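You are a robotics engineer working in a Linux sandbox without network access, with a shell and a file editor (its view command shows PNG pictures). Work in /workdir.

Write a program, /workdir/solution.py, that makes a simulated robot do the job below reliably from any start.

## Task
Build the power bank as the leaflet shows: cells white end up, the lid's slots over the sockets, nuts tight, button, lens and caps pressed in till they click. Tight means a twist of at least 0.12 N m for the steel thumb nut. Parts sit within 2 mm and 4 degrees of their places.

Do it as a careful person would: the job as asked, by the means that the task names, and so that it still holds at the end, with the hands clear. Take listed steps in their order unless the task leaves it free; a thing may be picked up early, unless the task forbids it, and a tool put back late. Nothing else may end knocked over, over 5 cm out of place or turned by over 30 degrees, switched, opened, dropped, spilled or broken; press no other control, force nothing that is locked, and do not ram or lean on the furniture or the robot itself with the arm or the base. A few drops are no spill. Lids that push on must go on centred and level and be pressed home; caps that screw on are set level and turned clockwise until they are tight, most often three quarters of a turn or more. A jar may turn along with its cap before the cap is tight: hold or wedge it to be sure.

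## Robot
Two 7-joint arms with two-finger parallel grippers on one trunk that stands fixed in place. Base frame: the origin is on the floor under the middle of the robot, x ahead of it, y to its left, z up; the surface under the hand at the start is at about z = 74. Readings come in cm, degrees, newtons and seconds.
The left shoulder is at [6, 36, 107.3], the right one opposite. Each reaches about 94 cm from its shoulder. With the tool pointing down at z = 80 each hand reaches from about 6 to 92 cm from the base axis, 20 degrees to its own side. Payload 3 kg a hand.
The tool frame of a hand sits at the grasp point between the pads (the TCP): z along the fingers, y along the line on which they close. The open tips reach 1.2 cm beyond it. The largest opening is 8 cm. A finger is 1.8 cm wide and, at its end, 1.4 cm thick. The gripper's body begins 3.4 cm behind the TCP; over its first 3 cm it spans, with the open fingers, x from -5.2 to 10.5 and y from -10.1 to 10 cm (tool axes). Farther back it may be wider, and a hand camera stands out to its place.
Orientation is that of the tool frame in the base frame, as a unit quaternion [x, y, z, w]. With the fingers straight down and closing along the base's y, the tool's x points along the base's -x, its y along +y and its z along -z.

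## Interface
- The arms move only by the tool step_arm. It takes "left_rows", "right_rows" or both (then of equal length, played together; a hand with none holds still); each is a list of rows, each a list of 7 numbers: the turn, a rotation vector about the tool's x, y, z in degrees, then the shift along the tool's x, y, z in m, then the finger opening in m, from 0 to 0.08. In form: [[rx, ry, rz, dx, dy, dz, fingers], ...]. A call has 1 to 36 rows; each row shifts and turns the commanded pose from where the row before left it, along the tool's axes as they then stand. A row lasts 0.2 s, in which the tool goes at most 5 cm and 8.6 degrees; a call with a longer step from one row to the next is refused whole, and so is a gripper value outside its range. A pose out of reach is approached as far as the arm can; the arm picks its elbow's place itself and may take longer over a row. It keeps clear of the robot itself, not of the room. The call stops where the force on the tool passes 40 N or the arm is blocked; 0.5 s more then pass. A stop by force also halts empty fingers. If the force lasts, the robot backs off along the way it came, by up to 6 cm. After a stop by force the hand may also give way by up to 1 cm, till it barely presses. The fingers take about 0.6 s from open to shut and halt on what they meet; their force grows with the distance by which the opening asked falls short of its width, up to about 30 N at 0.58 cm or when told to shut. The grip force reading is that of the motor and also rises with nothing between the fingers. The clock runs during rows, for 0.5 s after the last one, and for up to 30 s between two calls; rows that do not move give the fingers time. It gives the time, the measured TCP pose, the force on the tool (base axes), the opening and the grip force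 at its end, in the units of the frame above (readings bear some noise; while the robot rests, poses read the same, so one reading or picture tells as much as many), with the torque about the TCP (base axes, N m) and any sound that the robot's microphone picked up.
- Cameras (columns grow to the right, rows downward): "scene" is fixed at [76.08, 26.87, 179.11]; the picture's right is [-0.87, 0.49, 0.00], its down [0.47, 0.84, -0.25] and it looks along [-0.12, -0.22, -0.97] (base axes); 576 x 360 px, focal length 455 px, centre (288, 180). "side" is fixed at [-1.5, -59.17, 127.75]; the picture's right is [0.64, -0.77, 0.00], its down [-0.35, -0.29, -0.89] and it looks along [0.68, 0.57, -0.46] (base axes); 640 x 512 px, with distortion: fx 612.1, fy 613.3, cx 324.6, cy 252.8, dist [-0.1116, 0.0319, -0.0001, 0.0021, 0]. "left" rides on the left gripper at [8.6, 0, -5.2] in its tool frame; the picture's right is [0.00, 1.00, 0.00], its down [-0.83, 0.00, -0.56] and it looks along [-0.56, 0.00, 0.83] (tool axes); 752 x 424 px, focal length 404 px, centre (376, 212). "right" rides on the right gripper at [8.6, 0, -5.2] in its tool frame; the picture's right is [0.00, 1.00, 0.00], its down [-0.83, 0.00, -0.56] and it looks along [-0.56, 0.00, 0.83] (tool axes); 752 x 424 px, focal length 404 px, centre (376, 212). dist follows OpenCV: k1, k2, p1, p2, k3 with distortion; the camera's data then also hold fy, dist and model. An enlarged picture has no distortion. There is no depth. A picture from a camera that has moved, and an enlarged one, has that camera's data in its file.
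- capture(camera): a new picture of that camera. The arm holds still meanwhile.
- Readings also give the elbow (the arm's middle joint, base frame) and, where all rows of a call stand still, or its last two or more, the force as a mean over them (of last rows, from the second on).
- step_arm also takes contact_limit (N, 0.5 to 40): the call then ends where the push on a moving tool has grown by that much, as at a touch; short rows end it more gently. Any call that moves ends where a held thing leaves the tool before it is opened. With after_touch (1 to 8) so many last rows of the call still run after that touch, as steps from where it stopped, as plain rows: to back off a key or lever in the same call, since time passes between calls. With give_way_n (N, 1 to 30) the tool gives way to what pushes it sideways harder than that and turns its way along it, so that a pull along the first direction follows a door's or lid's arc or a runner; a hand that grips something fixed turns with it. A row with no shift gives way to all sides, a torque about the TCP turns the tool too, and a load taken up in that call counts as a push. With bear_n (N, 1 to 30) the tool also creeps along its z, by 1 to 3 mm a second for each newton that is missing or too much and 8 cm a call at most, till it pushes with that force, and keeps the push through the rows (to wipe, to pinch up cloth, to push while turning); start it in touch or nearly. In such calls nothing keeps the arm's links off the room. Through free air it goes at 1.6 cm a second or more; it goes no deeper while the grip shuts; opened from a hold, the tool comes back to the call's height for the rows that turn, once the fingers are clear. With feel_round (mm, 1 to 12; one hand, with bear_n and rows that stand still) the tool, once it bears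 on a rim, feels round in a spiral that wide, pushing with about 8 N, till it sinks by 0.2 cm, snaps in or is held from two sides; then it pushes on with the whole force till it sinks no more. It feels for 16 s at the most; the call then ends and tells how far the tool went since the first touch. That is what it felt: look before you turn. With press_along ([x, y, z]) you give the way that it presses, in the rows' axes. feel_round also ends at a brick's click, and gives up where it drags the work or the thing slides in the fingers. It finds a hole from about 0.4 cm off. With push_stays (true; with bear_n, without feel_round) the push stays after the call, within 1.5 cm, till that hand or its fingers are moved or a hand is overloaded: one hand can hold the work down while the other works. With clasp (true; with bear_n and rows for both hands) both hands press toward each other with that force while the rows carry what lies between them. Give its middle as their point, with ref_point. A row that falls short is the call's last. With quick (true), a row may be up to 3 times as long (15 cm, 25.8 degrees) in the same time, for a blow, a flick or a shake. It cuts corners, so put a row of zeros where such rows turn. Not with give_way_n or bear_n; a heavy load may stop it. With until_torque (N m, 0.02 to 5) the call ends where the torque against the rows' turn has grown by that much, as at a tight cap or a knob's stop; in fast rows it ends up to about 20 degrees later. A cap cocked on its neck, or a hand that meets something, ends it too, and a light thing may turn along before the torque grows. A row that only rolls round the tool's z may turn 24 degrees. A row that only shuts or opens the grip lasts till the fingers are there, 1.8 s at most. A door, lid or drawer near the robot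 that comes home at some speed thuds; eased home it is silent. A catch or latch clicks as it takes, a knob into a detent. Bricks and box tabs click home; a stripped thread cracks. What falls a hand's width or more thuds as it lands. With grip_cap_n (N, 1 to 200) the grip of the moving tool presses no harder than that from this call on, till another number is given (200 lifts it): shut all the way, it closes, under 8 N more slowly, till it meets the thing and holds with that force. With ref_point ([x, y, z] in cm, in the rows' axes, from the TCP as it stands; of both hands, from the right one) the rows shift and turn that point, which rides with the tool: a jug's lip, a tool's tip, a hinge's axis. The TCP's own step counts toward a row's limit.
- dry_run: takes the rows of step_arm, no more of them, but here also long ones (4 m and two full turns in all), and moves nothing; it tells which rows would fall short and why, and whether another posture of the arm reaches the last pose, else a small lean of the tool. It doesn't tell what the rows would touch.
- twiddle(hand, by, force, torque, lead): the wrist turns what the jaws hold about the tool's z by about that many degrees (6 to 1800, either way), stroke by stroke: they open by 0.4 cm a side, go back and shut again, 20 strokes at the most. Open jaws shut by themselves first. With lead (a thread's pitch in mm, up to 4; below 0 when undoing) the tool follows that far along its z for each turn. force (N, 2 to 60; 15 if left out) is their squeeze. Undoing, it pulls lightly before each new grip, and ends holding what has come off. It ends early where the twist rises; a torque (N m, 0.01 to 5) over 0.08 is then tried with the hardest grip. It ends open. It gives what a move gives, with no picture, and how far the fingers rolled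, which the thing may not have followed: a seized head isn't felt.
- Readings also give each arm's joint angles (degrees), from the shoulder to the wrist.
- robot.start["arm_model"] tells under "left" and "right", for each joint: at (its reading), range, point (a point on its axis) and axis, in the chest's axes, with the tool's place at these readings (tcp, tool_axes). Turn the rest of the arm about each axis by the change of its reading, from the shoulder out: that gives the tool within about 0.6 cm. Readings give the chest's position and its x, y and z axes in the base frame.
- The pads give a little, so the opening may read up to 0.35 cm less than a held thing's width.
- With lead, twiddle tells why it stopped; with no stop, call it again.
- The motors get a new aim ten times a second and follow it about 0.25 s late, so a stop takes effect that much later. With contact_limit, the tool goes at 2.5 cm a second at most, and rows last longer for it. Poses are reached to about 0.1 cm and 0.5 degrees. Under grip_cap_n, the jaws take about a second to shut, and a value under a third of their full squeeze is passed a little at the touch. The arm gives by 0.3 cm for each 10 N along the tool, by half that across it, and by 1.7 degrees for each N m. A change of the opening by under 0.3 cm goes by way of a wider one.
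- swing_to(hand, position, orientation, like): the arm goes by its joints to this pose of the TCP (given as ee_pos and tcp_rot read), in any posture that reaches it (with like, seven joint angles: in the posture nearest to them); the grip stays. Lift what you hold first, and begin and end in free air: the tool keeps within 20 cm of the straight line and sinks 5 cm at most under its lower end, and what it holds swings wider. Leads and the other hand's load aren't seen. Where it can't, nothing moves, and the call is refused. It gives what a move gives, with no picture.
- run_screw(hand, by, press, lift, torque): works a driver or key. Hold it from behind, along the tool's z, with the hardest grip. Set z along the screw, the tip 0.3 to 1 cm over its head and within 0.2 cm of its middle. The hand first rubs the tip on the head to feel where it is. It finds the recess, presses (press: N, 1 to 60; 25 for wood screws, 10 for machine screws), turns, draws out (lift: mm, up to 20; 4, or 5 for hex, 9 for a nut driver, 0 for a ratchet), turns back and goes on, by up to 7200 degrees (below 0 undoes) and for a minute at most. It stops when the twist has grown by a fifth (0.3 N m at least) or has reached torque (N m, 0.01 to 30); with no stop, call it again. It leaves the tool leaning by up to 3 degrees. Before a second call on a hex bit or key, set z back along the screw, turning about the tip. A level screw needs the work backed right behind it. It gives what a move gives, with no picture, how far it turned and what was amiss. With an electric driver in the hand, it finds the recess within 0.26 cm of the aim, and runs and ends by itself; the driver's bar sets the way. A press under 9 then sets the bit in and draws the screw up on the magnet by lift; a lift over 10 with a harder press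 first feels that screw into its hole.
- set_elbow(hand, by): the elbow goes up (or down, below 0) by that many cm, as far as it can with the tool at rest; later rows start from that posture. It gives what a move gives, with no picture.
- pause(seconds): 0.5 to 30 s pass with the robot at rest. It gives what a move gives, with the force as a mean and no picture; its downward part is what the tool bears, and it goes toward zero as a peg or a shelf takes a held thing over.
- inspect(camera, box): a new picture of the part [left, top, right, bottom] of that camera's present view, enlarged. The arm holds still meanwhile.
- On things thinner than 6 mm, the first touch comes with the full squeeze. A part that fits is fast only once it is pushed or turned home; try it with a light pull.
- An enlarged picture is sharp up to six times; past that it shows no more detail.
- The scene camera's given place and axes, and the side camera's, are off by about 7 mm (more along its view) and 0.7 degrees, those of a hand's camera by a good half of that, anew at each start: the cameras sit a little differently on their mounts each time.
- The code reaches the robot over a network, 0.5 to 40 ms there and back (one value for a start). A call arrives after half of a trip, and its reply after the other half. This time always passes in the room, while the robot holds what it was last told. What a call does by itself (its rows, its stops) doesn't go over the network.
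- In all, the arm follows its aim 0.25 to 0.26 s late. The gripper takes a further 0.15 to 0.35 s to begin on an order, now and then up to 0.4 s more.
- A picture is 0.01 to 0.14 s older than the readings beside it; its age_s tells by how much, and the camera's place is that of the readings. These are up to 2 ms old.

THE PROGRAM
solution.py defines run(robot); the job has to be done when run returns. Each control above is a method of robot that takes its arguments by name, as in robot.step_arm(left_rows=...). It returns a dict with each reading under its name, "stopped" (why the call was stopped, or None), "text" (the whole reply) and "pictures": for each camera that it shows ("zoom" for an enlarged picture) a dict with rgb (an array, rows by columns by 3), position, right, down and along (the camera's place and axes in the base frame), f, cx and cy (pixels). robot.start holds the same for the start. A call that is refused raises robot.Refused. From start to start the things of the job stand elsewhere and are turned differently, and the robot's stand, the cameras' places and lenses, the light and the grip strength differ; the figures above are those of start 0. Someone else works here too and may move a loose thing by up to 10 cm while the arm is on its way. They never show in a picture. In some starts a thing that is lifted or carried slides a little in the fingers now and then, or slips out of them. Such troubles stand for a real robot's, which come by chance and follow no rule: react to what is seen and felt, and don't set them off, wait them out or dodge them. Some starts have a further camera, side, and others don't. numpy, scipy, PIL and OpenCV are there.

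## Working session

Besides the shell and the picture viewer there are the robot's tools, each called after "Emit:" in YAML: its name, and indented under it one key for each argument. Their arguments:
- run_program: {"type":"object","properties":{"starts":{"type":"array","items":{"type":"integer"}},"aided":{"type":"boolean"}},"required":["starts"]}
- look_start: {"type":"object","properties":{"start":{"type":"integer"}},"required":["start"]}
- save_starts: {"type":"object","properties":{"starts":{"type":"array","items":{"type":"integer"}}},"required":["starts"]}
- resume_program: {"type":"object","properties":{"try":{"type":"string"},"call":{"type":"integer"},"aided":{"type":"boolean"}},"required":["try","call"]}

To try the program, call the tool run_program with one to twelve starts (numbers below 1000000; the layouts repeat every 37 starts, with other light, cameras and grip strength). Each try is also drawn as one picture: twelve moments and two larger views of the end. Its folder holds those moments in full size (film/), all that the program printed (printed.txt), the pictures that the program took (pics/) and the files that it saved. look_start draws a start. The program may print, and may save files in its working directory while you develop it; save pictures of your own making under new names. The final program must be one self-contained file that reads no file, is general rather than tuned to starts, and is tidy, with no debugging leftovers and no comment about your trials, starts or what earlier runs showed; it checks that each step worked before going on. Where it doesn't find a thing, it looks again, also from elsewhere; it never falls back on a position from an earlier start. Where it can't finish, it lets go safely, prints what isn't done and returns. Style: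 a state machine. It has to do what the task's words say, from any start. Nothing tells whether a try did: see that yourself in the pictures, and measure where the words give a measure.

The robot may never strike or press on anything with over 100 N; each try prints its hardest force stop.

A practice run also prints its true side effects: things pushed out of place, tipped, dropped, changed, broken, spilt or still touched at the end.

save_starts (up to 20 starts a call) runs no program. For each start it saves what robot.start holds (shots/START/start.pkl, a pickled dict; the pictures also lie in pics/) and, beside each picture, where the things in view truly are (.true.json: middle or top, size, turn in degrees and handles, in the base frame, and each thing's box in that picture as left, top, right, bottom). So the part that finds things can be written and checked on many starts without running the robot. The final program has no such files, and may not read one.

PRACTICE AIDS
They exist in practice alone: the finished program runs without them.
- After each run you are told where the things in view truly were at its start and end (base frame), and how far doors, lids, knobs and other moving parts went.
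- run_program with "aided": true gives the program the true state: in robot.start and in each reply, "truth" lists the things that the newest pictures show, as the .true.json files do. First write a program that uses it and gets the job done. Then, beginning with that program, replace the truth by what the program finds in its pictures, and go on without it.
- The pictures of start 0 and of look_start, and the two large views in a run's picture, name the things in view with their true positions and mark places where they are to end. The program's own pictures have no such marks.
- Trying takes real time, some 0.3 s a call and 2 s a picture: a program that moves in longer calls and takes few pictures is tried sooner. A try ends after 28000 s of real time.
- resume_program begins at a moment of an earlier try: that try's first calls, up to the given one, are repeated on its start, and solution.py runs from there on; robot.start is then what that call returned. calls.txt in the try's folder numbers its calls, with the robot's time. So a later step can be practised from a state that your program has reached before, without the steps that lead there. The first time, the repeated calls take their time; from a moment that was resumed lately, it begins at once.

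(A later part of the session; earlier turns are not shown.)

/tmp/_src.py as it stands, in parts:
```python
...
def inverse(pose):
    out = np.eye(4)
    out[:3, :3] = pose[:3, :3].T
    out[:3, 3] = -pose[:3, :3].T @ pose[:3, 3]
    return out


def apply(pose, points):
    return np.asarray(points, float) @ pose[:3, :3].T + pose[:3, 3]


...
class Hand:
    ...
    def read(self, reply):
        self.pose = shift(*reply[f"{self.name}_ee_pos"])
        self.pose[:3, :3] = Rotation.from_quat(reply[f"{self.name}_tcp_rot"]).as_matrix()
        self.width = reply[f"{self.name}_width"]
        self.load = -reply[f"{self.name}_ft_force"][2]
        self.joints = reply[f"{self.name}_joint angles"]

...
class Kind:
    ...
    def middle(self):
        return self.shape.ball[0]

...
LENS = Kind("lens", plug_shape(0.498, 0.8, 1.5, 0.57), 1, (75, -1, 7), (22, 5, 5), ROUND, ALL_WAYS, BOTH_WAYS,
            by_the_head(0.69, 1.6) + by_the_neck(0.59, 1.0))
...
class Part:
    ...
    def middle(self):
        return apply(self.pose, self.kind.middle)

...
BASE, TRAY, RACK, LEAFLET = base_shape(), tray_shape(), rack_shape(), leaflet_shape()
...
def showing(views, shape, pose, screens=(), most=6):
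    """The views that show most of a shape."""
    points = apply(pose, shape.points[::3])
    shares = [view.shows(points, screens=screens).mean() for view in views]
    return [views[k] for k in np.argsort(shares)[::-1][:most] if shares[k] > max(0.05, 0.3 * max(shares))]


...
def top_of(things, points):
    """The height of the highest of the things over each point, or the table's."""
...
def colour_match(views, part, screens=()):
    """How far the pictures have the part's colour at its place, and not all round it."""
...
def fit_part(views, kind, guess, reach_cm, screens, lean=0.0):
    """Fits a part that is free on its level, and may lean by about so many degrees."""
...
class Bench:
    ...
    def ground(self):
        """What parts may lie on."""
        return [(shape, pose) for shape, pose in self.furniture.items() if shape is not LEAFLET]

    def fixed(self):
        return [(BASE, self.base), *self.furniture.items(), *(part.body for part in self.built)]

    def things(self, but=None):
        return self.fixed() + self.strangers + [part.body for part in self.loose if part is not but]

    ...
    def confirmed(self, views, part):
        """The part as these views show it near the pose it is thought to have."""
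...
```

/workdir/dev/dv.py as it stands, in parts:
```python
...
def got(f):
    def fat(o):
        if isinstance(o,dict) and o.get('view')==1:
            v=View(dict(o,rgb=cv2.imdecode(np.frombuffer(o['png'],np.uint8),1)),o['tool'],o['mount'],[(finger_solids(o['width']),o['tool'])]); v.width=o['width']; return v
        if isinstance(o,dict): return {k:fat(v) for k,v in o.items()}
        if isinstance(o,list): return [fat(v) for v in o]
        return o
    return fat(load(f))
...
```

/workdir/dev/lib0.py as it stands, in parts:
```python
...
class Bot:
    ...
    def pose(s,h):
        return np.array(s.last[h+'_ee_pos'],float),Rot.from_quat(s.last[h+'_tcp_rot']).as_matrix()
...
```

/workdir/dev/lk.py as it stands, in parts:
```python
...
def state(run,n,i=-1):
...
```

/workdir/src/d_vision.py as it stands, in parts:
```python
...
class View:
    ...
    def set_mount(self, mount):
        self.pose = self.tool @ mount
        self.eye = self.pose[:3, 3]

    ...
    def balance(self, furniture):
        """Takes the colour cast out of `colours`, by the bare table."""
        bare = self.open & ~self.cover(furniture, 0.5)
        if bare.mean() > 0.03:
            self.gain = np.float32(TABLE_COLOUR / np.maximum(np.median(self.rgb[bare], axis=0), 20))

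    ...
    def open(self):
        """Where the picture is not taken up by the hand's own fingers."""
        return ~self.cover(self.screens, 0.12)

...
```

```bash
cd /workdir; cat dev/dbg.py | head -150; cat dev/lk.py; cat dev/tstock.py; ls runs | tail -10
```

```text
# ---- debug wrapper ----
import io,resource,traceback,os
class Spy:
    def __init__(s,robot,n=0): s.robot=robot; s.start=robot.start; s.Refused=robot.Refused; s.n=n; s.t=robot.start.get('time_s',0)
    def __getattr__(s,name):
        def f(**k):
            s.n+=1
            if time.time()-T0>CUT*60: raise TimeoutError('real-time cut-off')
            dropping=name=='step_arm' and inject(k)
            try: r=getattr(s.robot,name)(**k)
            except s.Refused as e: note(f'   #{s.n} {name} REFUSED {e}'); raise
            if dropping: r['stopped']='the held thing left the tool'; r['text']+='\nINJECTED left the tool'
            s.t=r.get('time_s',s.t)
            if 'truth' in r and r['truth']: s.truth=r['truth']
            if name in('capture','inspect'): return r
            txt=' | '.join(l for l in r['text'].split('\n') if l and not l.startswith(('left_','right_','chest','time_s','truth','left joints','right joints')))
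            txt=txt.replace("the force on the tool changed by as much as was asked; the commanded pose now lies on the row's line, as far along as the tool got",'TOUCH')
            if name=='dry_run':
                if 'every row is in reach' not in txt: note(f'   #{s.n} dry {txt[:260]}')
                return r
            hs=[h for h in('left','right') if h+'_rows' in k or k.get('hand')==h]; o={a:b for a,b in k.items() if not a.endswith('_rows') and a!='hand'}
            d=[]
            for h in hs:
                H=getattr(JOB.rig,h); p=np.array(r[h+'_ee_pos'])
                d.append(f"{h[0].upper()}{len(k.get(h+'_rows',[]))} {p[0]:.2f},{p[1]:.2f},{p[2]-74:.2f} err{(p-H.aim[:3,3]).round(2)} F{np.round(r.get(h+'_mean force',r[h+'_ft_force']),1)} w{r[h+'_width']} q{','.join(str(round(a)) for a in r[h+'_joint angles'])}")
            note(f"   #{s.n} {s.t:.0f}s {name[:4]} {' '.join(d)} {o or ''} {txt[:300]}")
            return r
        return f
T0=time.time(); CUT=40; DROPS={}; TODO=[]
def startno(): return int(os.getcwd().split('start')[-1]) if 'start' in os.getcwd() else 0
def inject(k):
    """TODO: list of (step index, state, share of the way)"""
    J=JOB
    if not J.held or not J.steps: return False
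    key=J.held.hand.name+'_rows'; rows=k.get(key,[])
    for item in TODO:
        if item[0]==STEPS.index(J.step) and J.now in item[1] and len(rows)>=8 and 'contact_limit' not in k:
            flat_=[i for i in range(len(rows))]; n=max(1,min(int(item[2]*len(rows)),len(rows)-1,29)); TODO.remove(item)
            wide=min(J.held.hand.width+.7,8)/100; more=(rows[n:n+3]+[[0]*7]*3)[:3]
            k[key]=rows[:n]+[[*r[:6],wide] for r in more]+[[0,0,0,0,0,0,0]]*4; return True
    return False
def note(*a):
    with open('log.txt','a') as f: print(*a,file=f)
def globs():
    g={f'k{i}':k for i,k in enumerate(KINDS)}; g.update({f's{i}':k.shape for i,k in enumerate(KINDS)}); g.update({f'step{i}':s for i,s in enumerate(STEPS)})
    g.update(BASE=BASE,TRAY=TRAY,RACK=RACK,LEAFLET=LEAFLET); return g
def snap(J,state):
    ids={id(v):k for k,v in globs().items()}; ids.update({id(J.rig):'rig',id(J.rig.left):'left',id(J.rig.right):'right'})
    class P(pickle.Pickler):
        def persistent_id(s,o):
            if isinstance(o,type) and o.__name__ in globals() and globals()[o.__name__] is o and o.__module__==Job.__module__: return 'class:'+o.__name__
            return ids.get(id(o))
        def reducer_override(s,o):
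            if type(o).__module__==Job.__module__ and not isinstance(o,type):
                return (object.__new__,(type(o),),o.__dict__)
            return NotImplemented
    b=io.BytesIO(); d={k:v for k,v in J.__dict__.items() if k not in('rig','pictures','trouble') and not callable(v)}
    P(b).dump(dict(job=d,hands={h.name:{k:v for k,v in h.__dict__.items() if k!='rig'} for h in J.rig.hands}))
    with open('states.pkl','ab') as f: pickle.dump((J.rig.robot.n,state,b.getvalue()),f)
def unsnap(J,blob):
    g=globs(); g.update(rig=J.rig,left=J.rig.left,right=J.rig.right)
    class U(pickle.Unpickler):
        def persistent_load(s,k): return globals()[k[6:]] if k.startswith('class:') else g[k]
    d=U(io.BytesIO(blob)).load(); J.__dict__.update(d['job'])
    for h in J.rig.hands: h.__dict__.update(d['hands'][h.name])
def stream(path):
    with open(path,'rb') as f:
        while True:
            try: yield pickle.load(f)
            except EOFError: return
def shot(tag,views,kind,before,after,score):
    vs=[dict(view=1,png=cv2.imencode('.jpg',v.rgb,[1,96,cv2.IMWRITE_JPEG_SAMPLING_FACTOR,cv2.IMWRITE_JPEG_SAMPLING_FACTOR_444])[1].tobytes(),f=v.f,cx=v.centre[0]+.5,cy=v.centre[1]+.5,tool=v.tool,mount=inverse(v.tool)@v.pose,width=getattr(v,'width',8)) for v in views]
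    with open('looks.pkl','ab') as f: pickle.dump(dict(n=JOB.rig.robot.n,tag=tag,views=vs,kind=kind.name,before=before,after=after,score=score),f)
    note(f"  look#{JOB.rig.robot.n} {tag} {kind.name} score {score:.2f} moved",None if after is None else np.r_[after[:3,3]-before[:3,3],untwist(after@inverse(before))[3:]].round(2))
RECENT=[]
_pic2=Hand.picture
def _picture2(self,box=None):
    v=_pic2(self,box); RECENT.append(v); del RECENT[:-4]; return v
Hand.picture=_picture2
def pmode(p):
    u=p.pose[2,:3]; k=np.abs(u).argmax(); return ('+-'[int(u[k]<0)]+'xyz'[k])+('' if abs(u[k])>.997 else f'~{math.degrees(math.acos(abs(u[k]))):.0f}')
def mdesc(m): return f"{m.name}{m.hand.name[0].upper()}t{angle_between(m.tool[:3,2],-EZ):.0f}y{tool_yaw(m.tool):.0f}o{m.opening:.2f}^{m.rise:.2f}c{m.cost:.1f}"
_route=next_route
def next_route(*a,**k):
    r=_route(*a,**k); note('  route',r and (r[0].part.kind.name,pmode(r[0].part),r[0].part.middle.round(2)),r and ' > '.join(map(mdesc,r))); return r
def run(robot):
    global JOB
    n=0
    if RESUME:
        n,sname,blob=[x for x in stream(f'/workdir/{RESUME[0]}/states.pkl') if x[0]==RESUME[1]][RESUME[2] if len(RESUME)>2 else -1]
        fake=dict(f=403.7,cx=376,cy=212,rgb=np.zeros((424,752,3))); robot.start['pictures']=dict(left=fake,right=fake)
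    J=JOB=Job(Spy(robot,n)); events=[]
    if RESUME:
        unsnap(J,blob)
        for h in J.rig.hands: h.read(robot.start)
    if not RESUME and (keepsteps:=PART.get(int(os.getcwd().split('start')[-1]) if 'start' in os.getcwd() else 0,PART.get(None))):
        J.steps=[STEPS[k] for k in keepsteps]; ts0=J.take_stock
    instrument(J); TODO.extend(DROPS.get(startno(),DROPS.get(None,[]))); J.now=''
    def wrapstate(name):
        f=getattr(J,name)
        def g():
            kn=J.step.kind.name if J.steps else ''
            note(f"== #{J.rig.robot.n} {J.rig.robot.t:.0f}s cpu{time.process_time():.0f} {name} {kn}({STEPS.index(J.step) if J.steps else 20})")
            J.now=name
            if name in SNAPS: snap(J,name)
            try: return f()
            except Setback as e:
                note('!! SETBACK',e); events.append(f'#{J.rig.robot.n} {str(e)[:75]}')
                if SKIP and 'no way' in str(e) and J.step.kind.small and not J.held: J.steps.pop(0); return J.choose
                raise
            except J.rig.robot.Refused as e: events.append(f'#{J.rig.robot.n} refused {e}'); raise
        g.__name__=name; setattr(J,name,g)
    for name in STATES:
        if hasattr(J,name): wrapstate(name)
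    if RESUME: J.survey,first=getattr(J,sname),J.survey; old=J.survey; J.survey=lambda:(setattr(J,'survey',first),old)[1]
    try: J.run()
    except Exception: print(traceback.format_exc()[-900:])
    try: judge(robot)
    except Exception: print(traceback.format_exc()[-300:])
    print(f'{J.rig.robot.t:.0f}s calls {J.rig.robot.n} cpu {time.process_time():.0f} MB {resource.getrusage(0).ru_maxrss//1000}',*events[:8],sep='; ')
def judge(robot):
    T=robot.capture(camera='scene').get('truth')
    if not T or JOB.steps: return
    keep('end',T); D=JOB.bench.base; out=[]; h=JOB.rig.right; top=apply(JOB.datum,(0,0,10.1))
    JOB.travel(h,h.seeing(top,24,tipped(0,0),180) if h.reaches(h.seeing(top,24,tipped(0,0),180)) else h.seeing(top,24,tipped(30,15),30))
    h.zoom(apply(JOB.datum,[(x,y,10.1) for x in(-2,2) for y in(-2,2)]),1.); keep('endview',RECENT[-1]); T2=getattr(JOB.rig.robot,'truth',[]); JOB.park(h)
    T=T+[t for t in T2 if t['name'] not in [u['name'] for u in T]]
    for nm,kind in(('power button',BUTTON),('torch lens',LENS),('dust cap',CAP),('steel thumb nut',NUT),('power bank lid',LID),('lithium cell',CELL),('upright charging board',CHARGER),('contact bar',BAR),('socket board',SOCKET_BOARD),('aluminium sleeve',SLEEVE)):
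        for t in T:
            if t['name']==nm:
                off=min((apply(inverse(D),t['centre'])-s.place-kind.middle for s in STEPS if s.kind is kind),key=np.linalg.norm)
                bad=np.linalg.norm(off)>.19 or t['tilt']>3
                if bad or kind in PLUGS: out.append(f"{kind.name[:3]}{'!' if bad else ''}"+','.join(str(round(10*x)) for x in off)+(f"t{t['tilt']}" if t['tilt'] else ''))
    print('judge',*out)
STATES='survey calibrate take_stock choose examine plan pick measure hand_over put_down drag carry enter go_back tighten press check find_lid recover let_go give_up finish report'.split()
SNAPS={'choose','plan','press','tighten','check','recover','finish','enter','measure'}
def instrument(J):
    ts,hs,mh,fih,hov,inp=J.take_stock,J.has_slid,J.measure_hold,J.fits_in_hand,J.hover,J.in_place; F=[]
    def take_stock():
        J.surveys=getattr(J,'surveys',0)+1; keep('out' if J.surveys==1 else f'out{J.rig.robot.n}',dict(truth=J.rig.robot.start.get('truth'),survey=[dict(hand=h.name,full=w,tiles=t) for h,w,t in J.pictures],cal={h.name:dict(mount=h.mount,base=J.datum) for h in J.rig.hands}))
        s=ts(); B=J.bench; note('  stock',' '.join(f'{p.kind.name[:4]}{pmode(p)}@{p.middle[0]:.1f},{p.middle[1]:.1f}:{p.score:.2f}' for p in B.loose),'missing',[k.name for k in KINDS if B.missing(k)]); return s
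    J.take_stock=take_stock
    def fits(*h):
        F.clear()
        for f in fih(*h): F.append(f); yield f
    J.fits_in_hand=fits
    def has_slid():
        held=J.held; r=hs(); b=max(F,key=lambda f:f[0]); shot('hand',RECENT[-1:],held.kind,held.part.pose,b[1],b[0]); note(f'  as thought {F[0][0]:.2f}','SLID' if r else ''); return r
    J.has_slid=has_slid
    def measure_hold(helper):
exec(open('/workdir/dev/dv.py').read())
def stream(path):
    with open(path,'rb') as f:
        while True:
            try: yield pickle.load(f)
            except EOFError: return
def fatv(o):
    v=View(dict(o,rgb=cv2.imdecode(np.frombuffer(o['png'],np.uint8),1)),o['tool'],o['mount'],[(finger_solids(o['width']),o['tool'])]); v.width=o['width']; return v
def looks(run,ns=None,tag=None,kind=None):
    for L in stream(f'/workdir/runs/{run}/looks.pkl'):
        if (ns is None or L['n'] in ns) and (tag is None or L['tag']==tag) and (kind is None or L['kind']==kind):
            L['views']=[fatv(v) for v in L['views']]; L['k']=KIND[L['kind']]; yield L
def state(run,n,i=-1):
    import io
    g={f'k{i}':k for i,k in enumerate(KINDS)}; g.update({f's{i}':k.shape for i,k in enumerate(KINDS)}); g.update({f'step{i}':s for i,s in enumerate(STEPS)}); g.update(BASE=BASE,TRAY=TRAY,RACK=RACK,LEAFLET=LEAFLET)
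    class R:
        Refused=KeyError
        start=dict(pictures={h:dict(f=403.7,cx=376,cy=212,rgb=np.zeros((424,752,3))) for h in('left','right')},**{h+k:v for h in('left','right') for k,v in(('_ee_pos',[42,40,108]),('_tcp_rot',[0,1,0,0]),('_width',8),('_ft_force',[0,0,0]),('_joint angles',[0]*7))})
    J=Job(R); g.update(rig=J.rig,left=J.rig.left,right=J.rig.right)
    class U(pickle.Unpickler):
        def persistent_load(s,k): return globals()[k[6:]] if k.startswith('class:') else g[k]
    m,name,blob=[x for x in stream(f'/workdir/runs/{run}/states.pkl') if x[0]<=n][i]
    d=U(io.BytesIO(blob)).load(); J.__dict__.update(d['job'])
    for h in J.rig.hands: h.__dict__.update(d['hands'][h.name])
    return J
if __name__=='__main__' and len(sys.argv)>1 and sys.argv[0].endswith('lk.py'):
    ims=[]
    for a in sys.argv[1:]:
        run,ns=a.split(':')
        for L in looks(run,list(map(int,ns.split(',')))):
            for v in L['views']: ims.append(label(overlay(v,[(L['k'].shape,L['before'] if L['after'] is None else L['after'])],gain=1.2),f"{run[-3:]} #{L['n']} {L['tag']} {L['score']:.2f}"))
    grid(ims,2 if len(ims)<=4 else 3,scale=.8 if len(ims)<=4 else .62)
exec(open('/workdir/dev/lk.py').read())
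for a in sys.argv[1:]:
    run,n=(a.split(':')+[''])[:2]
    o=got(f'/workdir/runs/{run}/out{n}.pkl')
    for q in o['survey']:
        for v in [q['full'],*q['tiles']]: v.set_mount(o['cal'][q['hand']]['mount'])
    B=state(run,int(n)-1).bench if n else Bench(o['cal']['left']['base'])
    t=time.time(); B.take_stock([q['full'] for q in o['survey']],[t for q in o['survey'] for t in q['tiles']])
    d=lambda p:f'{p.kind.name[:4]}{mode(p)}@{p.middle[0]:.1f},{p.middle[1]:.1f},{p.middle[2]-74:.1f}:{p.score:.2f}'
    print(a,f'{time.time()-t:.0f}s missing',[k.name for k in KINDS if B.missing(k)],'\n  unsure',*[d(p) for p in B.loose if not p.sure],'\n  doubtful',*[d(p) for p in sorted(B.doubtful,key=lambda p:-p.score) if p.score>.35 or B.missing(p.kind) or p.kind is CHARGER])
049_start309
049_start310
050_start311
050_start312
050_start313
050_start314
050_start315
050_start316
050_start317
050_start318
```

```bash
cd /workdir; export OMP_NUM_THREADS=1; ls runs/050_start317 | head -30; grep -n "lens" runs/050_start317/log.txt | head -20 | cut -c1-330; python - <<'E'
exec(open('/workdir/dev/lk.py').read())
o=got('/workdir/runs/050_start317/out.pkl')
for t in o['truth']: print(t['name'],t.get('centre'),t.get('tilt'))
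E
W=190 dev/lg 050_start317 796 803
```

```text
calls.txt
film
film.png
log.txt
looks.pkl
out.pkl
out1043.pkl
out1142.pkl
out1257.pkl
out836.pkl
out944.pkl
pics
printed.txt
solution.py
states.pkl
23:  stock lid+z@84.4,-41.0:0.88 sock+z@77.4,-27.0:0.63 char+z@86.1,-27.0:0.90 cell+z@76.6,11.3:0.81 cell+z@71.9,10.2:0.81 cell+z@75.6,15.6:0.79 slee+z@64.7,-13.9:0.61 cont+z@57.3,-31.0:0.92 cell+z@89.7,8.0:0.90 cell+z@82.5,27.6:0.90 cell+z@90.6,-11.9:0.89 cont+z@53.2,-13.9:0.81 cell+z@55.0,10.8:0.79 cell+z@64.1,3.9:0.72 cap+z@9
84:  identify 2 views lens@[ 68.9 -37.4  76.1] s0.49 -> lens-z@[ 69.  -37.5  75.9] 0.69 col 0.79
87:  identify 4 views lens@[ 68.9 -37.4  76.1] s0.49 -> lens+z~5@[ 69.  -37.5  75.6] 0.76 col 0.77
88:  look#141 examine lens score 0.76 moved [   0.04   -0.08   -2.05 -179.31    0.08    7.46]
935:  stock butt+z@80.8,-8.7:0.44 cap+z@93.1,-48.4:0.97 cap+y@65.7,-11.5:0.73 lens+y@41.6,57.9:0.41 missing []
953:  identify 2 views lens@[41.6 57.9 74.8] s0.41 -> lens-x~33@[39.8 57.1 75.2] 0.35 col 0.61
954:  look#857 examine lens score 0.00 moved None
963:  identify 2 views lens@[40.3 63.  74.8] s0.41 -> nut-x@[41.  61.6 75.9] 0.44 col 0.49
970:  identify 4 views lens@[40.3 63.  74.8] s0.41 -> lens+y@[41.1 62.6 74.8] 0.20 col 0.77
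971:  look#877 examine lens score 0.00 moved None
980:  identify 2 views lens@[41.6 55.7 74.8] s0.38 -> lens-x~15@[42.6 55.9 75.4] 0.39 col 0.22
987:  identify 4 views lens@[41.6 55.7 74.8] s0.38 -> nut+y~34@[40.7 56.3 74.8] 0.30 col 0.37
988:  look#897 examine lens score 0.00 moved None
997:  identify 2 views lens@[40.3 64.  74.7] s0.02 -> lens+y@[40.  65.5 74.8] 0.31 col 0.93
998:  look#907 examine lens score 0.00 moved None
1008:  stock butt+z@80.8,-8.8:0.53 cap+y@65.7,-11.5:0.93 cap+z@93.1,-48.4:0.91 lens+y~34@89.6,-47.6:0.28 missing []
1021:  identify 2 views lens@[ 89.6 -47.6  74.7] s0.28 -> lens+z@[ 88.7 -47.7  74.7] 0.35 col 0.07
1024:  identify 4 views lens@[ 89.6 -47.6  74.7] s0.28 -> lens+y~34@[ 89.2 -47.   74.7] 0.38 col 0.28
1025:  look#965 examine lens score 0.00 moved None
1030:  identify 2 views lens@[ 90.3 -42.7  74.8] s0.27 -> lens+y@[ 90.3 -42.7  74.7] 0.38 col 0.86
lithium cell [82.5, 27.6, 77.2] 0
lithium cell [55.0, 10.8, 77.2] 0
lithium cell [71.9, 10.2, 77.6] 0
lithium cell [64.1, 3.9, 77.2] 0
lithium cell [89.8, 8.0, 77.2] 0
lithium cell [75.6, 15.6, 77.6] 0
lithium cell [76.6, 11.3, 77.6] 0
lithium cell [90.7, -11.9, 77.2] 0
upright charging board [86.2, -27.0, 77.4] 3
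contact bar [57.4, -31.0, 74.4] 0
contact bar [53.3, -13.9, 74.4] 0
socket board [77.5, -27.0, 76.7] 0
aluminium sleeve [64.7, -13.9, 77.9] 0
power bank lid [84.5, -41.0, 76.5] 0
steel thumb nut [84.5, -32.4, 76.0] 0
steel thumb nut [81.3, -53.7, 74.6] 0
 #796 1365s step L19 80.27,-8.77,12.91 err[-0.29 -0.14 1.73] F[-0.6 0.5 -0.6] w0.0 q31,81,-1,22,5,58,-39 cl5 
 #797 1366s step L5 80.17,-7.99,17.23 err[-0.39 0.64 1.55] F[-0.2 0. 0.5] w4.0 q28,66,4,42,0,53,-39 
== #797 1366s cpu66 check button(16)
 look#798 place button score 0.93 moved [0.02 0.03 0.02 0.56 0.41 0. ]
== #798 1366s cpu66 choose button(16)
== #798 1366s cpu66 examine button(16)
 #800 1370s step L13 73.37,3.34,27.24 err[-5.04 0.92 -0.79] F[-0.3 -0.2 0.2] w8.0 q18,26,7,106,-16,11,-76 
!! SETBACK the left hand was stopped on its way: the arm fell short
== #800 1370s cpu66 recover button(16)
== #800 1370s cpu66 survey button(16)
 #801 1372s swin L0 41.98,48.01,34.00 err[-31.39 44.67 6.76] F[-0.6 0.5 -0.6] w8.0 q-17,-30,-2,147,-1,63,-18 
 #803 1374s step L5 41.98,48.01,34.01 err[-0.02 0.01 0.01] F[-0. -0.1 0.2] w8.0 q-17,-30,-2,147,-1,63,-18 
```

```bash
cd /workdir; export OMP_NUM_THREADS=1; W=190 dev/lg 050_start317 783 797; W=190 dev/lg 050_start317 998 1006; python dev/lk.py 050_start317:141
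```

```text
 look#783 hand button score 0.83 moved [-0. 0.01 0.03 0.1 0.29 -0.01]
 as thought 0.83 
== #783 1346s cpu66 enter button(16)
 #784 1348s step L5 80.67,-8.69,12.14 err[0.02 -0.04 0.1 ] F[0.1 -0.1 0.2] w1.15 q34,67,-6,52,20,35,-26 cl4.0 
 #785 1349s step L2 80.69,-8.52,12.05 err[0.04 0.13 0.01] F[-0.1 0. 0.5] w1.14 q34,67,-6,52,20,35,-26 cl4.0 
 #786 1350s step L2 80.67,-8.67,11.98 err[0.02 -0.02 -0.06] F[1. -0.3 0.6] w1.14 q34,67,-6,52,20,35,-26 cl4.0 
 #787 1350s step L2 80.61,-8.60,12.04 err[-0.04 0.05 -0. ] F[-0.3 0.4 -0.1] w1.14 q34,67,-6,53,20,35,-26 cl4.0 
 #788 1352s step L7 80.65,-8.68,11.39 err[0. -0.03 0.25] F[-0.5 -0.5 1.2] w1.14 q34,68,-6,52,20,35,-26 cl4.0 @row 7: TOUCH
 #789 1354s step L3 80.65,-8.68,11.38 err[0. 0. -0.01] F[-0.2 -0. 0.1] w2.75 q34,68,-6,52,20,35,-26 
 #790 1355s step L2 80.66,-8.64,12.28 err[0.01 0.04 -0.11] F[-0.2 0.3 0.5] w2.75 q34,67,-6,52,20,35,-26 
 #791 1356s step L4 80.60,-8.55,15.34 err[-0.05 0.13 -0.05] F[0.1 0. 0. ] w2.75 q34,63,-6,55,20,36,-26 
== #791 1356s cpu66 press button(16)
 look#792 place button score 0.96 moved [0.03 0.01 0.04 -0.32 0.17 0. ]
 #793 1358s step L8 80.46,-8.63,15.30 err[-0.1 0. 0.12] F[-0.2 0. 0.1] w2.75 q32,73,-6,32,11,56,-41 left hand out of reach, approached as far as the arm can: row 5 (row 5: the arm is stretch
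 #794 1360s step L1 80.51,-8.61,15.27 err[-0.05 0.02 0.09] F[0. 0.1 0.1] w0.0 q32,76,-7,28,12,58,-41 {'grip_cap_n': 20} 
 #795 1360s step L5 80.42,-8.72,14.35 err[-0.14 -0.09 1.77] F[0.2 1.2 0.6] w0.0 q32,76,-7,29,12,57,-41 left hand out of reach, approached as far as the arm can: row 2 (row 2: the arm is stre
 #796 1365s step L19 80.27,-8.77,12.91 err[-0.29 -0.14 1.73] F[-0.6 0.5 -0.6] w0.0 q31,81,-1,22,5,58,-39 cl5 
 #797 1366s step L5 80.17,-7.99,17.23 err[-0.39 0.64 1.55] F[-0.2 0. 0.5] w4.0 q28,66,4,42,0,53,-39 
== #797 1366s cpu66 check button(16)
 look#998 place button score 0.95 moved [-0.03 -0.03 -0.02 -0.04 0.26 0. ]
 #999 1637s step R15 80.90,-8.82,15.07 err[0.2 -0.07 -0.12] F[-0.5 -0.2 -0.1] w2.71 q40,68,-44,50,42,73,-84 
 #1000 1638s step R1 80.89,-8.81,15.06 err[0.19 -0.06 -0.13] F[0. -0.1 0.1] w0.02 q40,68,-44,50,42,73,-84 {'grip_cap_n': 20} 
 #1001 1640s step R5 80.90,-8.69,12.51 err[0.2 0.06 -0.08] F[0.2 -0.4 -0.2] w0.02 q41,71,-46,49,45,72,-84 
 #1002 1641s step R2 80.68,-8.74,12.64 err[-0.02 0.01 0.05] F[-0.7 0.4 0.1] w0.02 q41,70,-46,51,45,71,-85 
 #1003 1644s step R19 80.78,-8.79,11.75 err[0.08 -0.04 0.56] F[-1.3 -0.7 -0.3] w0.02 q41,71,-45,50,45,71,-84 cl5 @row 15: TOUCH
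 #1004 1648s step R13 80.77,-8.79,11.60 err[0.07 -0.04 0.77] F[-2.6 -0.2 12.7] w0.02 q41,71,-45,51,45,70,-85 cl14 heard: snap
 #1005 1649s step R6 80.75,-8.80,15.58 err[0.05 -0.05 -0.11] F[-0.1 0.3 0.1] w3.99 q41,67,-45,51,43,73,-84 
== #1005 1649s cpu132 check button(16)
 look#1006 place button score 0.96 moved [0.06 0.02 -0.23 -1.82 -0.56 -0. ]
== #1006 1649s cpu132 choose lens(17)
!! SETBACK no lens is to be seen
== #1006 1649s cpu132 recover lens(17)
== #1006 1649s cpu132 survey lens(17)
```

View /workdir/v/a.png

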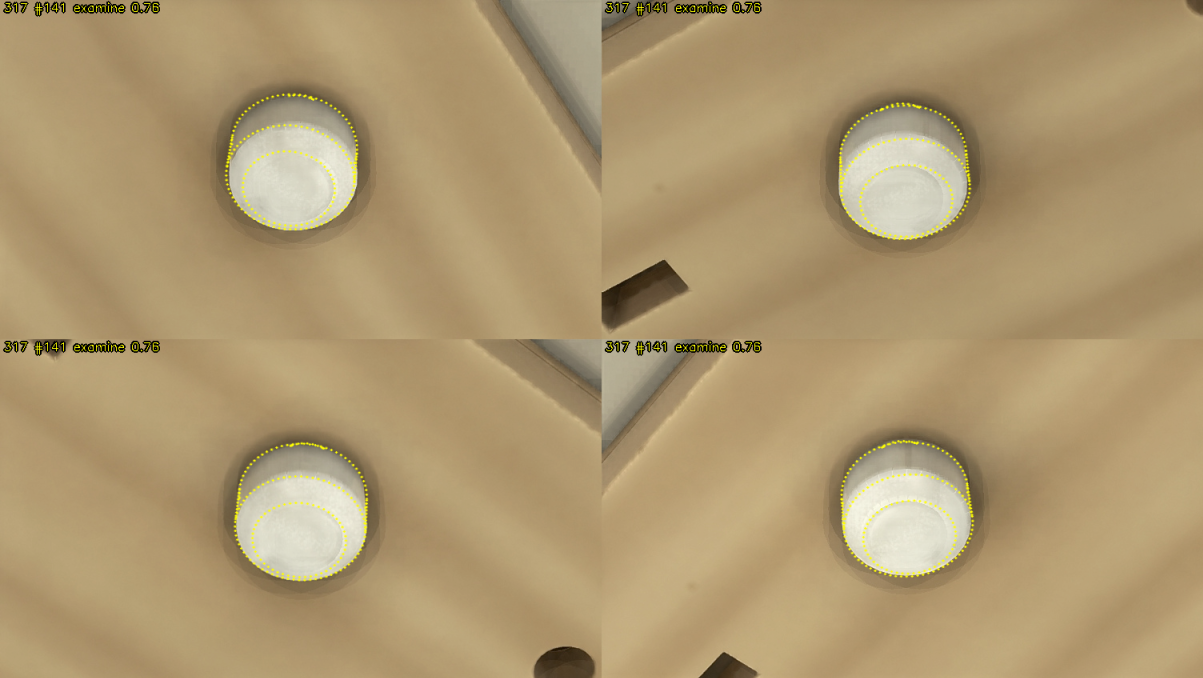

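```bash
cd /workdir; export OMP_NUM_THREADS=1; grep -n -B1 -A22 "def tray_shape" src/c_models.py; grep -n -A12 "def plug_shape" src/c_models.py; cat > /tmp/t6.py <<'E'
exec(open('/workdir/dev/lk.py').read())
run='050_start317'
for n in (836,944,1043):
    o=got(f'/workdir/runs/{run}/out{n}.pkl')
    for q in o['survey']:
        for v in [q['full'],*q['tiles']]: v.set_mount(o['cal'][q['hand']]['mount'])
    B=state(run,800).bench
    views=[t for q in o['survey'] for t in q['tiles']]
    for v in views: v.balance(B.fixed())
    for p in B.loose:
        if p.kind is LENS:
            print(p.middle,p.sure,p.score,top_of(B.ground(),p.middle[None]), apply(inverse(B.furniture[TRAY]),p.pose[:3,3]))
            near=showing(views,p.kind.shape,p.pose,B.fixed(),4)
            s=fit_part(near,p.kind,p.pose,.25,B.fixed()); print(len(near),s.score,s.middle,colour_match(near,s,B.things(but=p)))
            s=B.confirmed(views,p); print(s.score,s.sure)
E
python /tmp/t6.py
```

```text
28-
29:def tray_shape():
30-    shape = Shape(0.6).box(0, 0, 0, 1.38, 27, 23, foot=False)
31-    shape.circle(-1.5, -8.5, 1.38, 0.39).circle(3, -8.5, 1.38, 0.55)
32-    return shape.rectangle(7.2, -8.5, 1.38, 1.33, 0.58).rectangle(11.2, -8.5, 1.38, 1.33, 0.58)
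33-
34-
35-def rack_shape():
36-    shape = Shape(0.45).box(0, 0, 0, 2.0, 18, 9.6, foot=False)
37-    for x, y in RACK_HOLES:
38-        shape.circle(x, y, 2.0, 0.95)
39-    return shape
40-
41-
42-def leaflet_shape():
43-    """The leaflet's leaning board with its printed frames; the origin is the middle of its foot."""
44-    shape = Shape(0.8).box(0, 14.85, -0.3, 0, 42, 29.7, foot=False)
45-    for y in (0.85, 9.6, 18.25):
46-        shape.line((-20.15, y, 0), (20.15, y, 0))
47-    for k in range(6):
48-        shape.line(((k - 2.5) * 8.07, 9.6 if k in (2, 4) else 0.85, 0), ((k - 2.5) * 8.07, 26.8, 0))
49-    return shape.moved(shift(0, 0, 0.25) @ turn(EX, 60)).block(0, 9.7, 0, 0.2, 42, 19.4)
50-
51-
126:def plug_shape(stem, head, top, crown):
127-    shape = Shape(0.07).barrel(0, 0, 0, 0.16, stem - 0.1, stem, rims=(1, 0)).barrel(0, 0, 0.16, 0.59, stem, rims=(0, 1))
128-    return shape.barrel(0, 0, 0.59, 1.275, head, rims=(1, top > 1.4)).barrel(0, 0, 1.275, top, head, crown, rims=(0, 1))
129-
130-
131-def cap_shape():
132-    shape = Shape(0.07, outline_only=True).box(0, 0, 0.637, 1.365, 1.55, 0.957).box(0, 0, 0.165, 0.637, 1.21, 0.46)
133-    return shape.box(0, 0, 0, 0.165, 1.01, 0.26)
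134-
135-
[ 68.997 -37.525  75.575] True 0.75828385 [75.382] [ 3.029 -8.461  0.825]
2 0.34551284 [ 69.076 -37.402  75.576] 0.7072734774327746
0.28857443 True
[ 68.997 -37.525  75.575] True 0.75828385 [75.382] [ 3.029 -8.461  0.825]
4 0.43807557 [ 69.125 -37.395  75.582] 0.7689204953684665
0.38429523 False
[ 68.997 -37.525  75.575] True 0.75828385 [75.382] [ 3.029 -8.461  0.825]
4 0.37390986 [ 69.275 -37.443  75.568] 0.8036750241963551
0.33527797 False
```

```bash
cd /workdir; export OMP_NUM_THREADS=1; dev/ev 050_start316 490 720 | cut -c1-200; W=170 dev/lg 050_start316 503 512
```

```text
 look#492 hand socket board score 0.94 moved [-0.01 -0.01 0.06 0.55 0.48 0.02]
 look#498 place socket board score 0.91 moved [-0.01 -0.05 -0.05 0.04 0. -0.03]
 route ('sleeve', '+z', ([82.74, 7. , 77.86])) pickLt17y-119o7.37^0.00c3.6 > carryLt15y-90o6.87^0.00c2.4
 look#506 hover sleeve score 0.76 moved [-0.02 0. 0. -0.02 0.02 -0.1 ]
!! SETBACK the left hand didn't get hold of the sleeve
== #511 681s recover sleeve(12)
== #549 699s take_stock sleeve(12)
 stock cap+z@61.4,-16.7:0.94 cap+z@56.3,-50.1:0.89 butt-z@57.1,-22.8:0.75 lens-z@62.1,-5.8:0.64 nut+y@75.9,-54.1:0.55 lid+z@83.0,-44.2:0.84 slee+z@82.6,7.0:0.74 nut+y@78.0,-5.2:0.59 missing []
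 look#564 examine nut score 0.00 moved None
 look#576 examine nut score 0.00 moved None
 look#582 examine nut score 0.00 moved None
 look#588 examine nut score 0.99 moved [0.51 0.38 -1.03 -86.69 115.6 25.28]
 route ('sleeve', '+z', ([82.62, 7.02, 77.87])) pickLt17y-119o7.37^0.00c3.6 > carryLt15y-90o6.87^0.00c2.4
 look#596 hover sleeve score 0.75 moved [0.02 0.01 -0.01 -0.05 0.01 -0.11]
!! SETBACK the left hand didn't get hold of the sleeve
== #601 825s recover sleeve(12)
== #639 842s take_stock sleeve(12)
 stock cap+z@56.3,-50.1:0.97 lid+z@83.0,-44.2:0.96 cap+z@61.4,-16.7:0.93 lens-z@62.1,-5.8:0.71 butt-z@57.1,-22.8:0.68 nut+y@75.9,-54.1:0.64 nut+z~39@71.9,-51.2:0.54 slee+z@82.6,7.1:0.55 missing []
 route ('sleeve', '+z', ([82.55, 7.06, 77.85])) pickLt9y-118o7.37^0.00c2.5 > put_downLt0y-90o7.37^0.00c3.0 > pickRt0y90o7.37^0.00c0.1 > carryRt0y90o6.87^0.00c0.8
 look#645 hover sleeve score 0.82 moved [-0.01 0.02 0.02 -0.08 0.08 0.08]
!! SETBACK the left hand didn't get hold of the sleeve
== #650 867s recover sleeve(12)
== #688 885s take_stock sleeve(12)
 stock cap+z@56.3,-50.1:0.98 cap+z@61.4,-16.7:0.91 lid+z@83.0,-44.2:0.91 butt-z@57.1,-22.8:0.78 lens-z@62.1,-5.8:0.64 nut+y@75.9,-54.1:0.60 nut+z~39@71.9,-51.2:0.58 slee+z@82.4,7.2:0.60 missing []
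 route ('sleeve', '+z', ([82.4 , 7.15, 77.86])) pickLt8y-118o7.37^0.00c2.4 > put_downLt0y-90o7.37^0.00c3.0 > pickRt0y90o7.37^0.00c0.1 > carryRt0y90o6.87^0.00c0.8
 look#694 hover sleeve score 0.82 moved [0.05 -0.01 0.01 -0.04 0.02 0.2 ]
 route ('sleeve', '+z', ([52. , -4. , 77.86])) put_downLt1y-90o7.37^0.00c3.1 > pickRt0y90o7.37^0.00c0.1 > carryRt0y90o6.87^0.00c0.8
== #700 911s put_down sleeve(12)
 look#703 hand sleeve score 0.19 moved [-0.06 0.02 0.01 0.04 0.42 0.5 ]
 as thought 0.19 SLID
== #703 915s measure sleeve(12)
 look#710 two sleeve score 0.80 moved [0.28 -0.53 0.63 -7.38 -1.75 2.05]
 as thought 0.29 True in tool [0.02 -0.01 -0.01 7.85 -0.02 -0.16]
 route ('sleeve', '+z', ([52. , -4. , 77.86])) put_downLt8y-90o7.37^0.00c4.1 > pickRt0y90o7.37^0.00c0.1 > carryRt0y90o6.87^0.00c0.8
== #713 931s put_down sleeve(12)
 look#716 hand sleeve score 0.77 moved [-0.02 -0.01 -0. -0.07 0.18 -0.18]
 #503 670s swin L0 64.50,25.28,26.13 err[22.5 -22.72 -7.87] F[-0.6 0.5 0.1] w3.24 q-1,11,10,116,9,51,-63 
 #505 674s step L12 82.49,7.08,10.91 err[-0.1 -0.07 -0.06] F[-0. -0.2 -0.4] w7.38 q9,67,18,50,-2,57,-103 
 look#506 hover sleeve score 0.76 moved [-0.02 0. 0. -0.02 0.02 -0.1 ]
 #507 675s step L3 82.47,7.18,10.94 err[-0.1 0.03 -0.03] F[-0.1 0. -0.3] w7.38 q8,66,18,51,-2,57,-104 
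 #508 677s step L7 82.54,7.14,7.47 err[-0.03 -0.01 -0. ] F[-0.8 0.1 0.3] w7.38 q9,71,18,48,-2,56,-104 cl4.0 
 #509 679s step L5 82.55,7.16,6.94 err[-0.02 0.01 -0.03] F[0. 0.1 -0.1] w7.38 q9,72,18,47,-2,56,-104 cl4.0 
 #510 680s step L1 82.56,7.16,6.97 err[-0.01 0.01 -0. ] F[0.2 0. 0.2] w6.29 q9,72,18,47,-2,56,-104 {'grip_cap_n': 25.0} 
 #511 681s step L3 82.56,7.16,6.97 err[-0.01 0.01 -0. ] F[0.2 -0.4 -0.1] w7.38 q9,72,18,47,-2,56,-104 
!! SETBACK the left hand didn't get hold of the sleeve
== #511 681s cpu74 recover sleeve(12)
 #512 683s step L5 82.55,7.20,14.49 err[-0.02 0.05 -0.01] F[0.1 -0.1 1.4] w7.38 q8,64,19,51,-2,60,-103 
== #512 683s cpu74 survey sleeve(12)
```

```bash
cd /workdir; export OMP_NUM_THREADS=1; dev/ev 050_start318 600 720 | cut -c1-200; dev/ev 050_start313 480 1000 | cut -c1-200 | head -70
```

```text
 route ('button', '+z', ([70.68, -13.66, 83.81])) carryLt28y165o2.70^0.00c1.5
 look#608 hand button score 0.97 moved [-0.01 0.01 0.01 -0.1 0. -0.01]
 look#614 place button score 0.94 moved [0.04 0.04 0.13 -0.72 -0.42 -0. ]
 #620 1173s step L13 70.67,-13.61,11.66 err[0.12 -0.05 0.84] F[-3.7 4.4 13.8] w0.0  cl14 heard: snap
 look#622 place button score 0.90 moved [0.07 0. -0.14 0.57 0.76 0. ]
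 route ('lens', '-z', ([68.16, -55.4 , 74.76])) pickRt0y75o2.40^0.00c0.2 > hand_overLt90y0o2.80^0.00c4.3 > put_downLt0y-90o3.00^0.00c3.0 > pickRt0y75o3.00^0.00c0.0 > carryRt0y60o3.00^0.00c0.0
 look#630 hover lens score 0.93 moved [0. -0. 0.01 -0. -0.02 -0.06]
 route ('lens', '-z', ([52. , -4. , 74.75])) put_downRt0y75o2.40^0.00c3.0 > pickLt0y-90o2.40^0.00c0.0 > hand_overRt90y-0o2.80^0.00c4.3 > carryRt0y60o3.00^0.00c0.0
== #638 1198s put_down lens(17)
 #640 1203s step R23 53.40,-8.48,10.59 err[1.4 -4.47 5.36] F[-1.2 1.8 -0.1] w0.0  @row 19: the held thing left the tool
!! SETBACK the right hand was stopped on its way: @row 19: the held thing left the tool
== #640 1203s recover lens(17)
== #678 1220s take_stock lens(17)
 stock cap+z@61.0,-21.8:0.96 cap+z@57.2,-59.5:0.93 lens-z@60.9,-10.2:0.64 missing []
 look#687 examine lens score 0.90 moved [0.09 -0.02 0.01 -0.01 -0.02 -0. ]
 route ('lens', '-z', ([61.04, -10.27, 74.77])) pickLt15y-60o2.40^0.00c1.2 > hand_overRt90y-7o2.80^0.00c4.9 > carryRt0y60o3.00^0.00c0.0
 look#695 hover lens score 0.96 moved [-0.04 -0. -0. 0.02 -0.01 0.18]
 route ('lens', '-x~30', ([52. , -2. , 93.2])) hand_overRt90y-8o2.80^0.00c4.9 > carryRt0y60o3.00^0.00c0.0
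 look#711 two lens score 0.83 moved [-0.03 0.02 0. -1.39 0.18 -0.22]
 as thought 0.83 True in tool [0.03 0.01 -0.03 1.71 -0.05 -0.39]
 look#491 examine contact bar score 0.95 moved [0.75 -0.15 -0.04 11.02 178.8 0.11]
 route ('contact bar', '-y', ([52.91, 11.03, 75.08])) pickRt0y86o2.30^0.00c14.0 > put_downRt0y101o2.30^0.00c5.0
 look#494 hover contact bar score 0.99 moved [0.04 -0.01 0.01 -0. -0.04 -0.03]
!! SETBACK the contact bar lies otherwise than it was thought to
 route ('contact bar', '+y', ([52.96, 10.99, 75.14])) pickRt0y86o2.30^0.00c14.0 > put_downRt0y101o2.30^0.00c5.0
 look#497 hover contact bar score 0.99 moved [0. -0.01 0. -0.02 -0.04 -0.04]
 route ('contact bar', '+y', ([53. , 11. , 75.13])) put_downRt0y86o2.30^0.00c5.0
== #506 714s put_down contact bar(9)
 look#519 examine contact bar score 0.89 moved [-0.1 0.03 -0.07 0.38 0.51 -0.17]
 route ('contact bar', '+y', ([52.99, 11.01, 75.06])) pickRt0y86o2.30^0.00c14.0 > put_downRt0y101o2.30^0.00c5.0
 look#522 hover contact bar score 0.92 moved [0.03 0.02 0. 0.02 -0.09 -0.04]
 route ('contact bar', '+y', ([53. , 11. , 75.1])) put_downRt0y86o2.30^0.00c5.0
== #534 753s put_down contact bar(9)
 look#547 examine contact bar score 0.96 moved [-0.11 -0.02 -0.02 -0.07 -0.32 -0.24]
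 route ('contact bar', '+y', ([52.95, 11.02, 75.08])) pickRt0y86o2.30^0.00c14.0 > put_downRt0y101o2.30^0.00c5.0
 look#550 hover contact bar score 0.96 moved [0.04 -0. 0. -0. -0.11 0.09]
 route ('contact bar', '+y', ([53. , 11. , 75.11])) put_downRt0y86o2.30^0.00c5.0
== #558 788s put_down contact bar(9)
 look#571 examine contact bar score 0.99 moved [-0.07 0.03 -0.02 -0.09 -0.57 -0.04]
 route ('contact bar', '+y', ([52.94, 11.1 , 75.09])) pickRt0y86o2.30^0.00c14.1 > put_downRt0y101o2.30^0.00c5.0
 look#574 hover contact bar score 0.95 moved [0.04 -0.04 0. -0.01 -0.15 0.02]
 route ('contact bar', '+y', ([53. , 11. , 75.12])) put_downRt0y86o2.30^0.00c5.0
== #586 826s put_down contact bar(9)
 look#605 examine contact bar score 0.83 moved [-0.13 0.08 -0.04 0.21 0.74 -0.33]
 route ('contact bar', '+y', ([52.85, 11.08, 75.08])) pickRt0y86o2.30^0.00c14.0 > put_downRt0y101o2.30^0.00c5.0
 look#608 hover contact bar score 1.00 moved [0.01 -0.03 0.01 -0.01 -0. -0.2 ]
 route ('contact bar', '+y', ([53. , 11. , 75.1])) put_downRt0y86o2.30^0.00c5.0
== #616 881s put_down contact bar(9)
 look#629 examine contact bar score 0.98 moved [-0.08 0.05 -0.06 0.07 0.16 -0.09]
 route ('contact bar', '+y', ([52.86, 11.01, 75.04])) pickRt0y86o2.30^0.00c14.0 > put_downRt0y101o2.30^0.00c5.0
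 look#632 hover contact bar score 1.00 moved [0.02 -0.04 0.01 0.01 -0.01 -0.13]
 route ('contact bar', '+y', ([53. , 11. , 75.11])) put_downRt0y86o2.30^0.00c5.0
== #638 913s put_down contact bar(9)
 #640 914s step R6 52.89,11.06,10.18 err[-0.11 0.07 4.98] F[-1.1 -0.6 0.1] w0.0  @row 1: the held thing left the tool
!! SETBACK the right hand was stopped on its way: @row 1: the held thing left the tool
== #640 914s recover contact bar(9)
== #678 932s take_stock contact bar(9)
 stock cap+z@79.6,-53.0:0.96 cap+z@65.9,-8.1:0.96 lid+z@79.5,-41.0:0.95 slee+z@49.0,-5.6:0.80 nut+z@53.7,-20.2:0.77 lens-z@54.6,-48.1:0.73 nut+z@64.5,-27.9:0.72 sock+z@72.5,-27.0:0.69 cont-z@89.2,-35.
 look#687 examine button score 0.91 moved [0.01 -0.15 0. -0. 0.01 0.01]
 look#693 examine contact bar score 0.96 moved [-0.02 -0.04 -0.01 0.01 0.01 -0.01]
 route ('contact bar', '-z', ([51.39, 11.27, 74.42])) pickLt0y-94o3.60^0.00c0.7 > hand_overRt90y-0o3.40^0.00c4.6 > carryRt0y90o3.60^0.32c0.9
 look#701 hover contact bar score 1.00 moved [0.06 -0. 0. -0.02 0. 0.03]
 route ('contact bar', '-y', ([52. , -2. , 94.4])) hand_overRt90y0o3.40^0.00c4.6 > carryRt0y90o3.60^0.32c0.9
 look#720 two contact bar score 0.99 moved [-0.02 -0.01 -0.01 -0.19 0.2 0.29]
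 as thought 0.99 True in tool [0.02 0.02 -0.02 0.37 -0.46 -0.19]
 route ('contact bar', '+z', ([75.66, -10.02, 81.44])) carryRt0y90o3.60^0.34c1.0
 look#733 hand contact bar score 0.92 moved [0. 0.03 -0.04 0.64 -0.09 0.07]
 look#745 place contact bar score 0.96 moved [-0.03 0.01 -0.04 -0.14 -0.39 -0.3 ]
 route ('contact bar', '-z', ([89.17, -35.83, 74.43])) pickRt40y156o6.80^0.00c20.6 > put_downRt40y126o6.80^0.00c6.5
 look#748 hover contact bar score 1.00 moved [-0.01 0.02 0.02 -0.01 0.04 0.05]
!! SETBACK the right hand didn't get hold of the contact bar
== #755 1050s recover contact bar(10)
== #793 1068s take_stock contact bar(10)
 stock cap+z@79.6,-53.0:0.97 cap+z@65.9,-8.1:0.96 lid+z@79.5,-41.0:0.83 nut+z@53.7,-20.2:0.83 slee+z@49.0,-5.6:0.70 sock+z@72.5,-27.0:0.70 butt-z@87.7,-54.7:0.69 lens-z@54.6,-48.1:0.68 nut+z@64.5,-27.
 look#802 examine contact bar score 0.98 moved [0.03 -0.05 0.01 -0.01 -0.1 -0.12]
 route ('contact bar', '-z', ([92.58, -38.03, 74.44])) pickRt28y177o6.80^0.00c20.3 > put_downRt28y117o6.80^0.00c6.1
 look#805 hover contact bar score 1.00 moved [0.02 0.04 0.01 -0.02 0.06 0.1 ]
!! SETBACK the right hand didn't get hold of the contact bar
== #811 1103s recover contact bar(10)
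== #849 1124s take_stock contact bar(10)
 stock lid+z@79.5,-41.0:0.92 cap+z@79.6,-53.0:0.91 cap+z@65.9,-8.1:0.83 lens-z@54.6,-48.1:0.74 slee+z@49.0,-5.6:0.72 butt-z@87.7,-54.7:0.67 nut+z@64.5,-27.9:0.62 sock+z@72.5,-27.0:0.58 nut+z@53.7,-20.
 look#858 examine contact bar score 0.98 moved [0.04 -0.02 -0.03 0.24 -0.6 -0.45]
 route ('contact bar', '-z', ([95.39, -38.43, 74.4 ])) pickRt31y-176o4.70^0.00c21.3 > put_downRt31y124o4.70^0.00c6.2
 look#861 hover contact bar score 0.74 moved [-0.02 0.05 0.01 -0.02 0.02 0.47]
!! SETBACK the right hand didn't get hold of the contact bar
== #869 1158s recover contact bar(10)
== #907 1180s take_stock contact bar(10)
 stock cap+z@65.9,-8.1:0.97 cap+z@79.6,-53.0:0.95 lid+z@79.5,-41.0:0.93 nut+z@53.7,-20.2:0.81 nut+z@64.5,-27.9:0.77 butt-z@87.7,-54.7:0.77 lens-z@54.6,-48.1:0.72 sock+z@72.5,-27.0:0.71 slee+z@49.0,-5.
 look#916 examine contact bar score 0.90 moved [0.01 -0.13 0. 0.03 -0.05 0.1 ]
 route ('contact bar', '-z', ([97.28, -37.98, 74.43])) dragRt42y179o0.00^0.00c38.2
```

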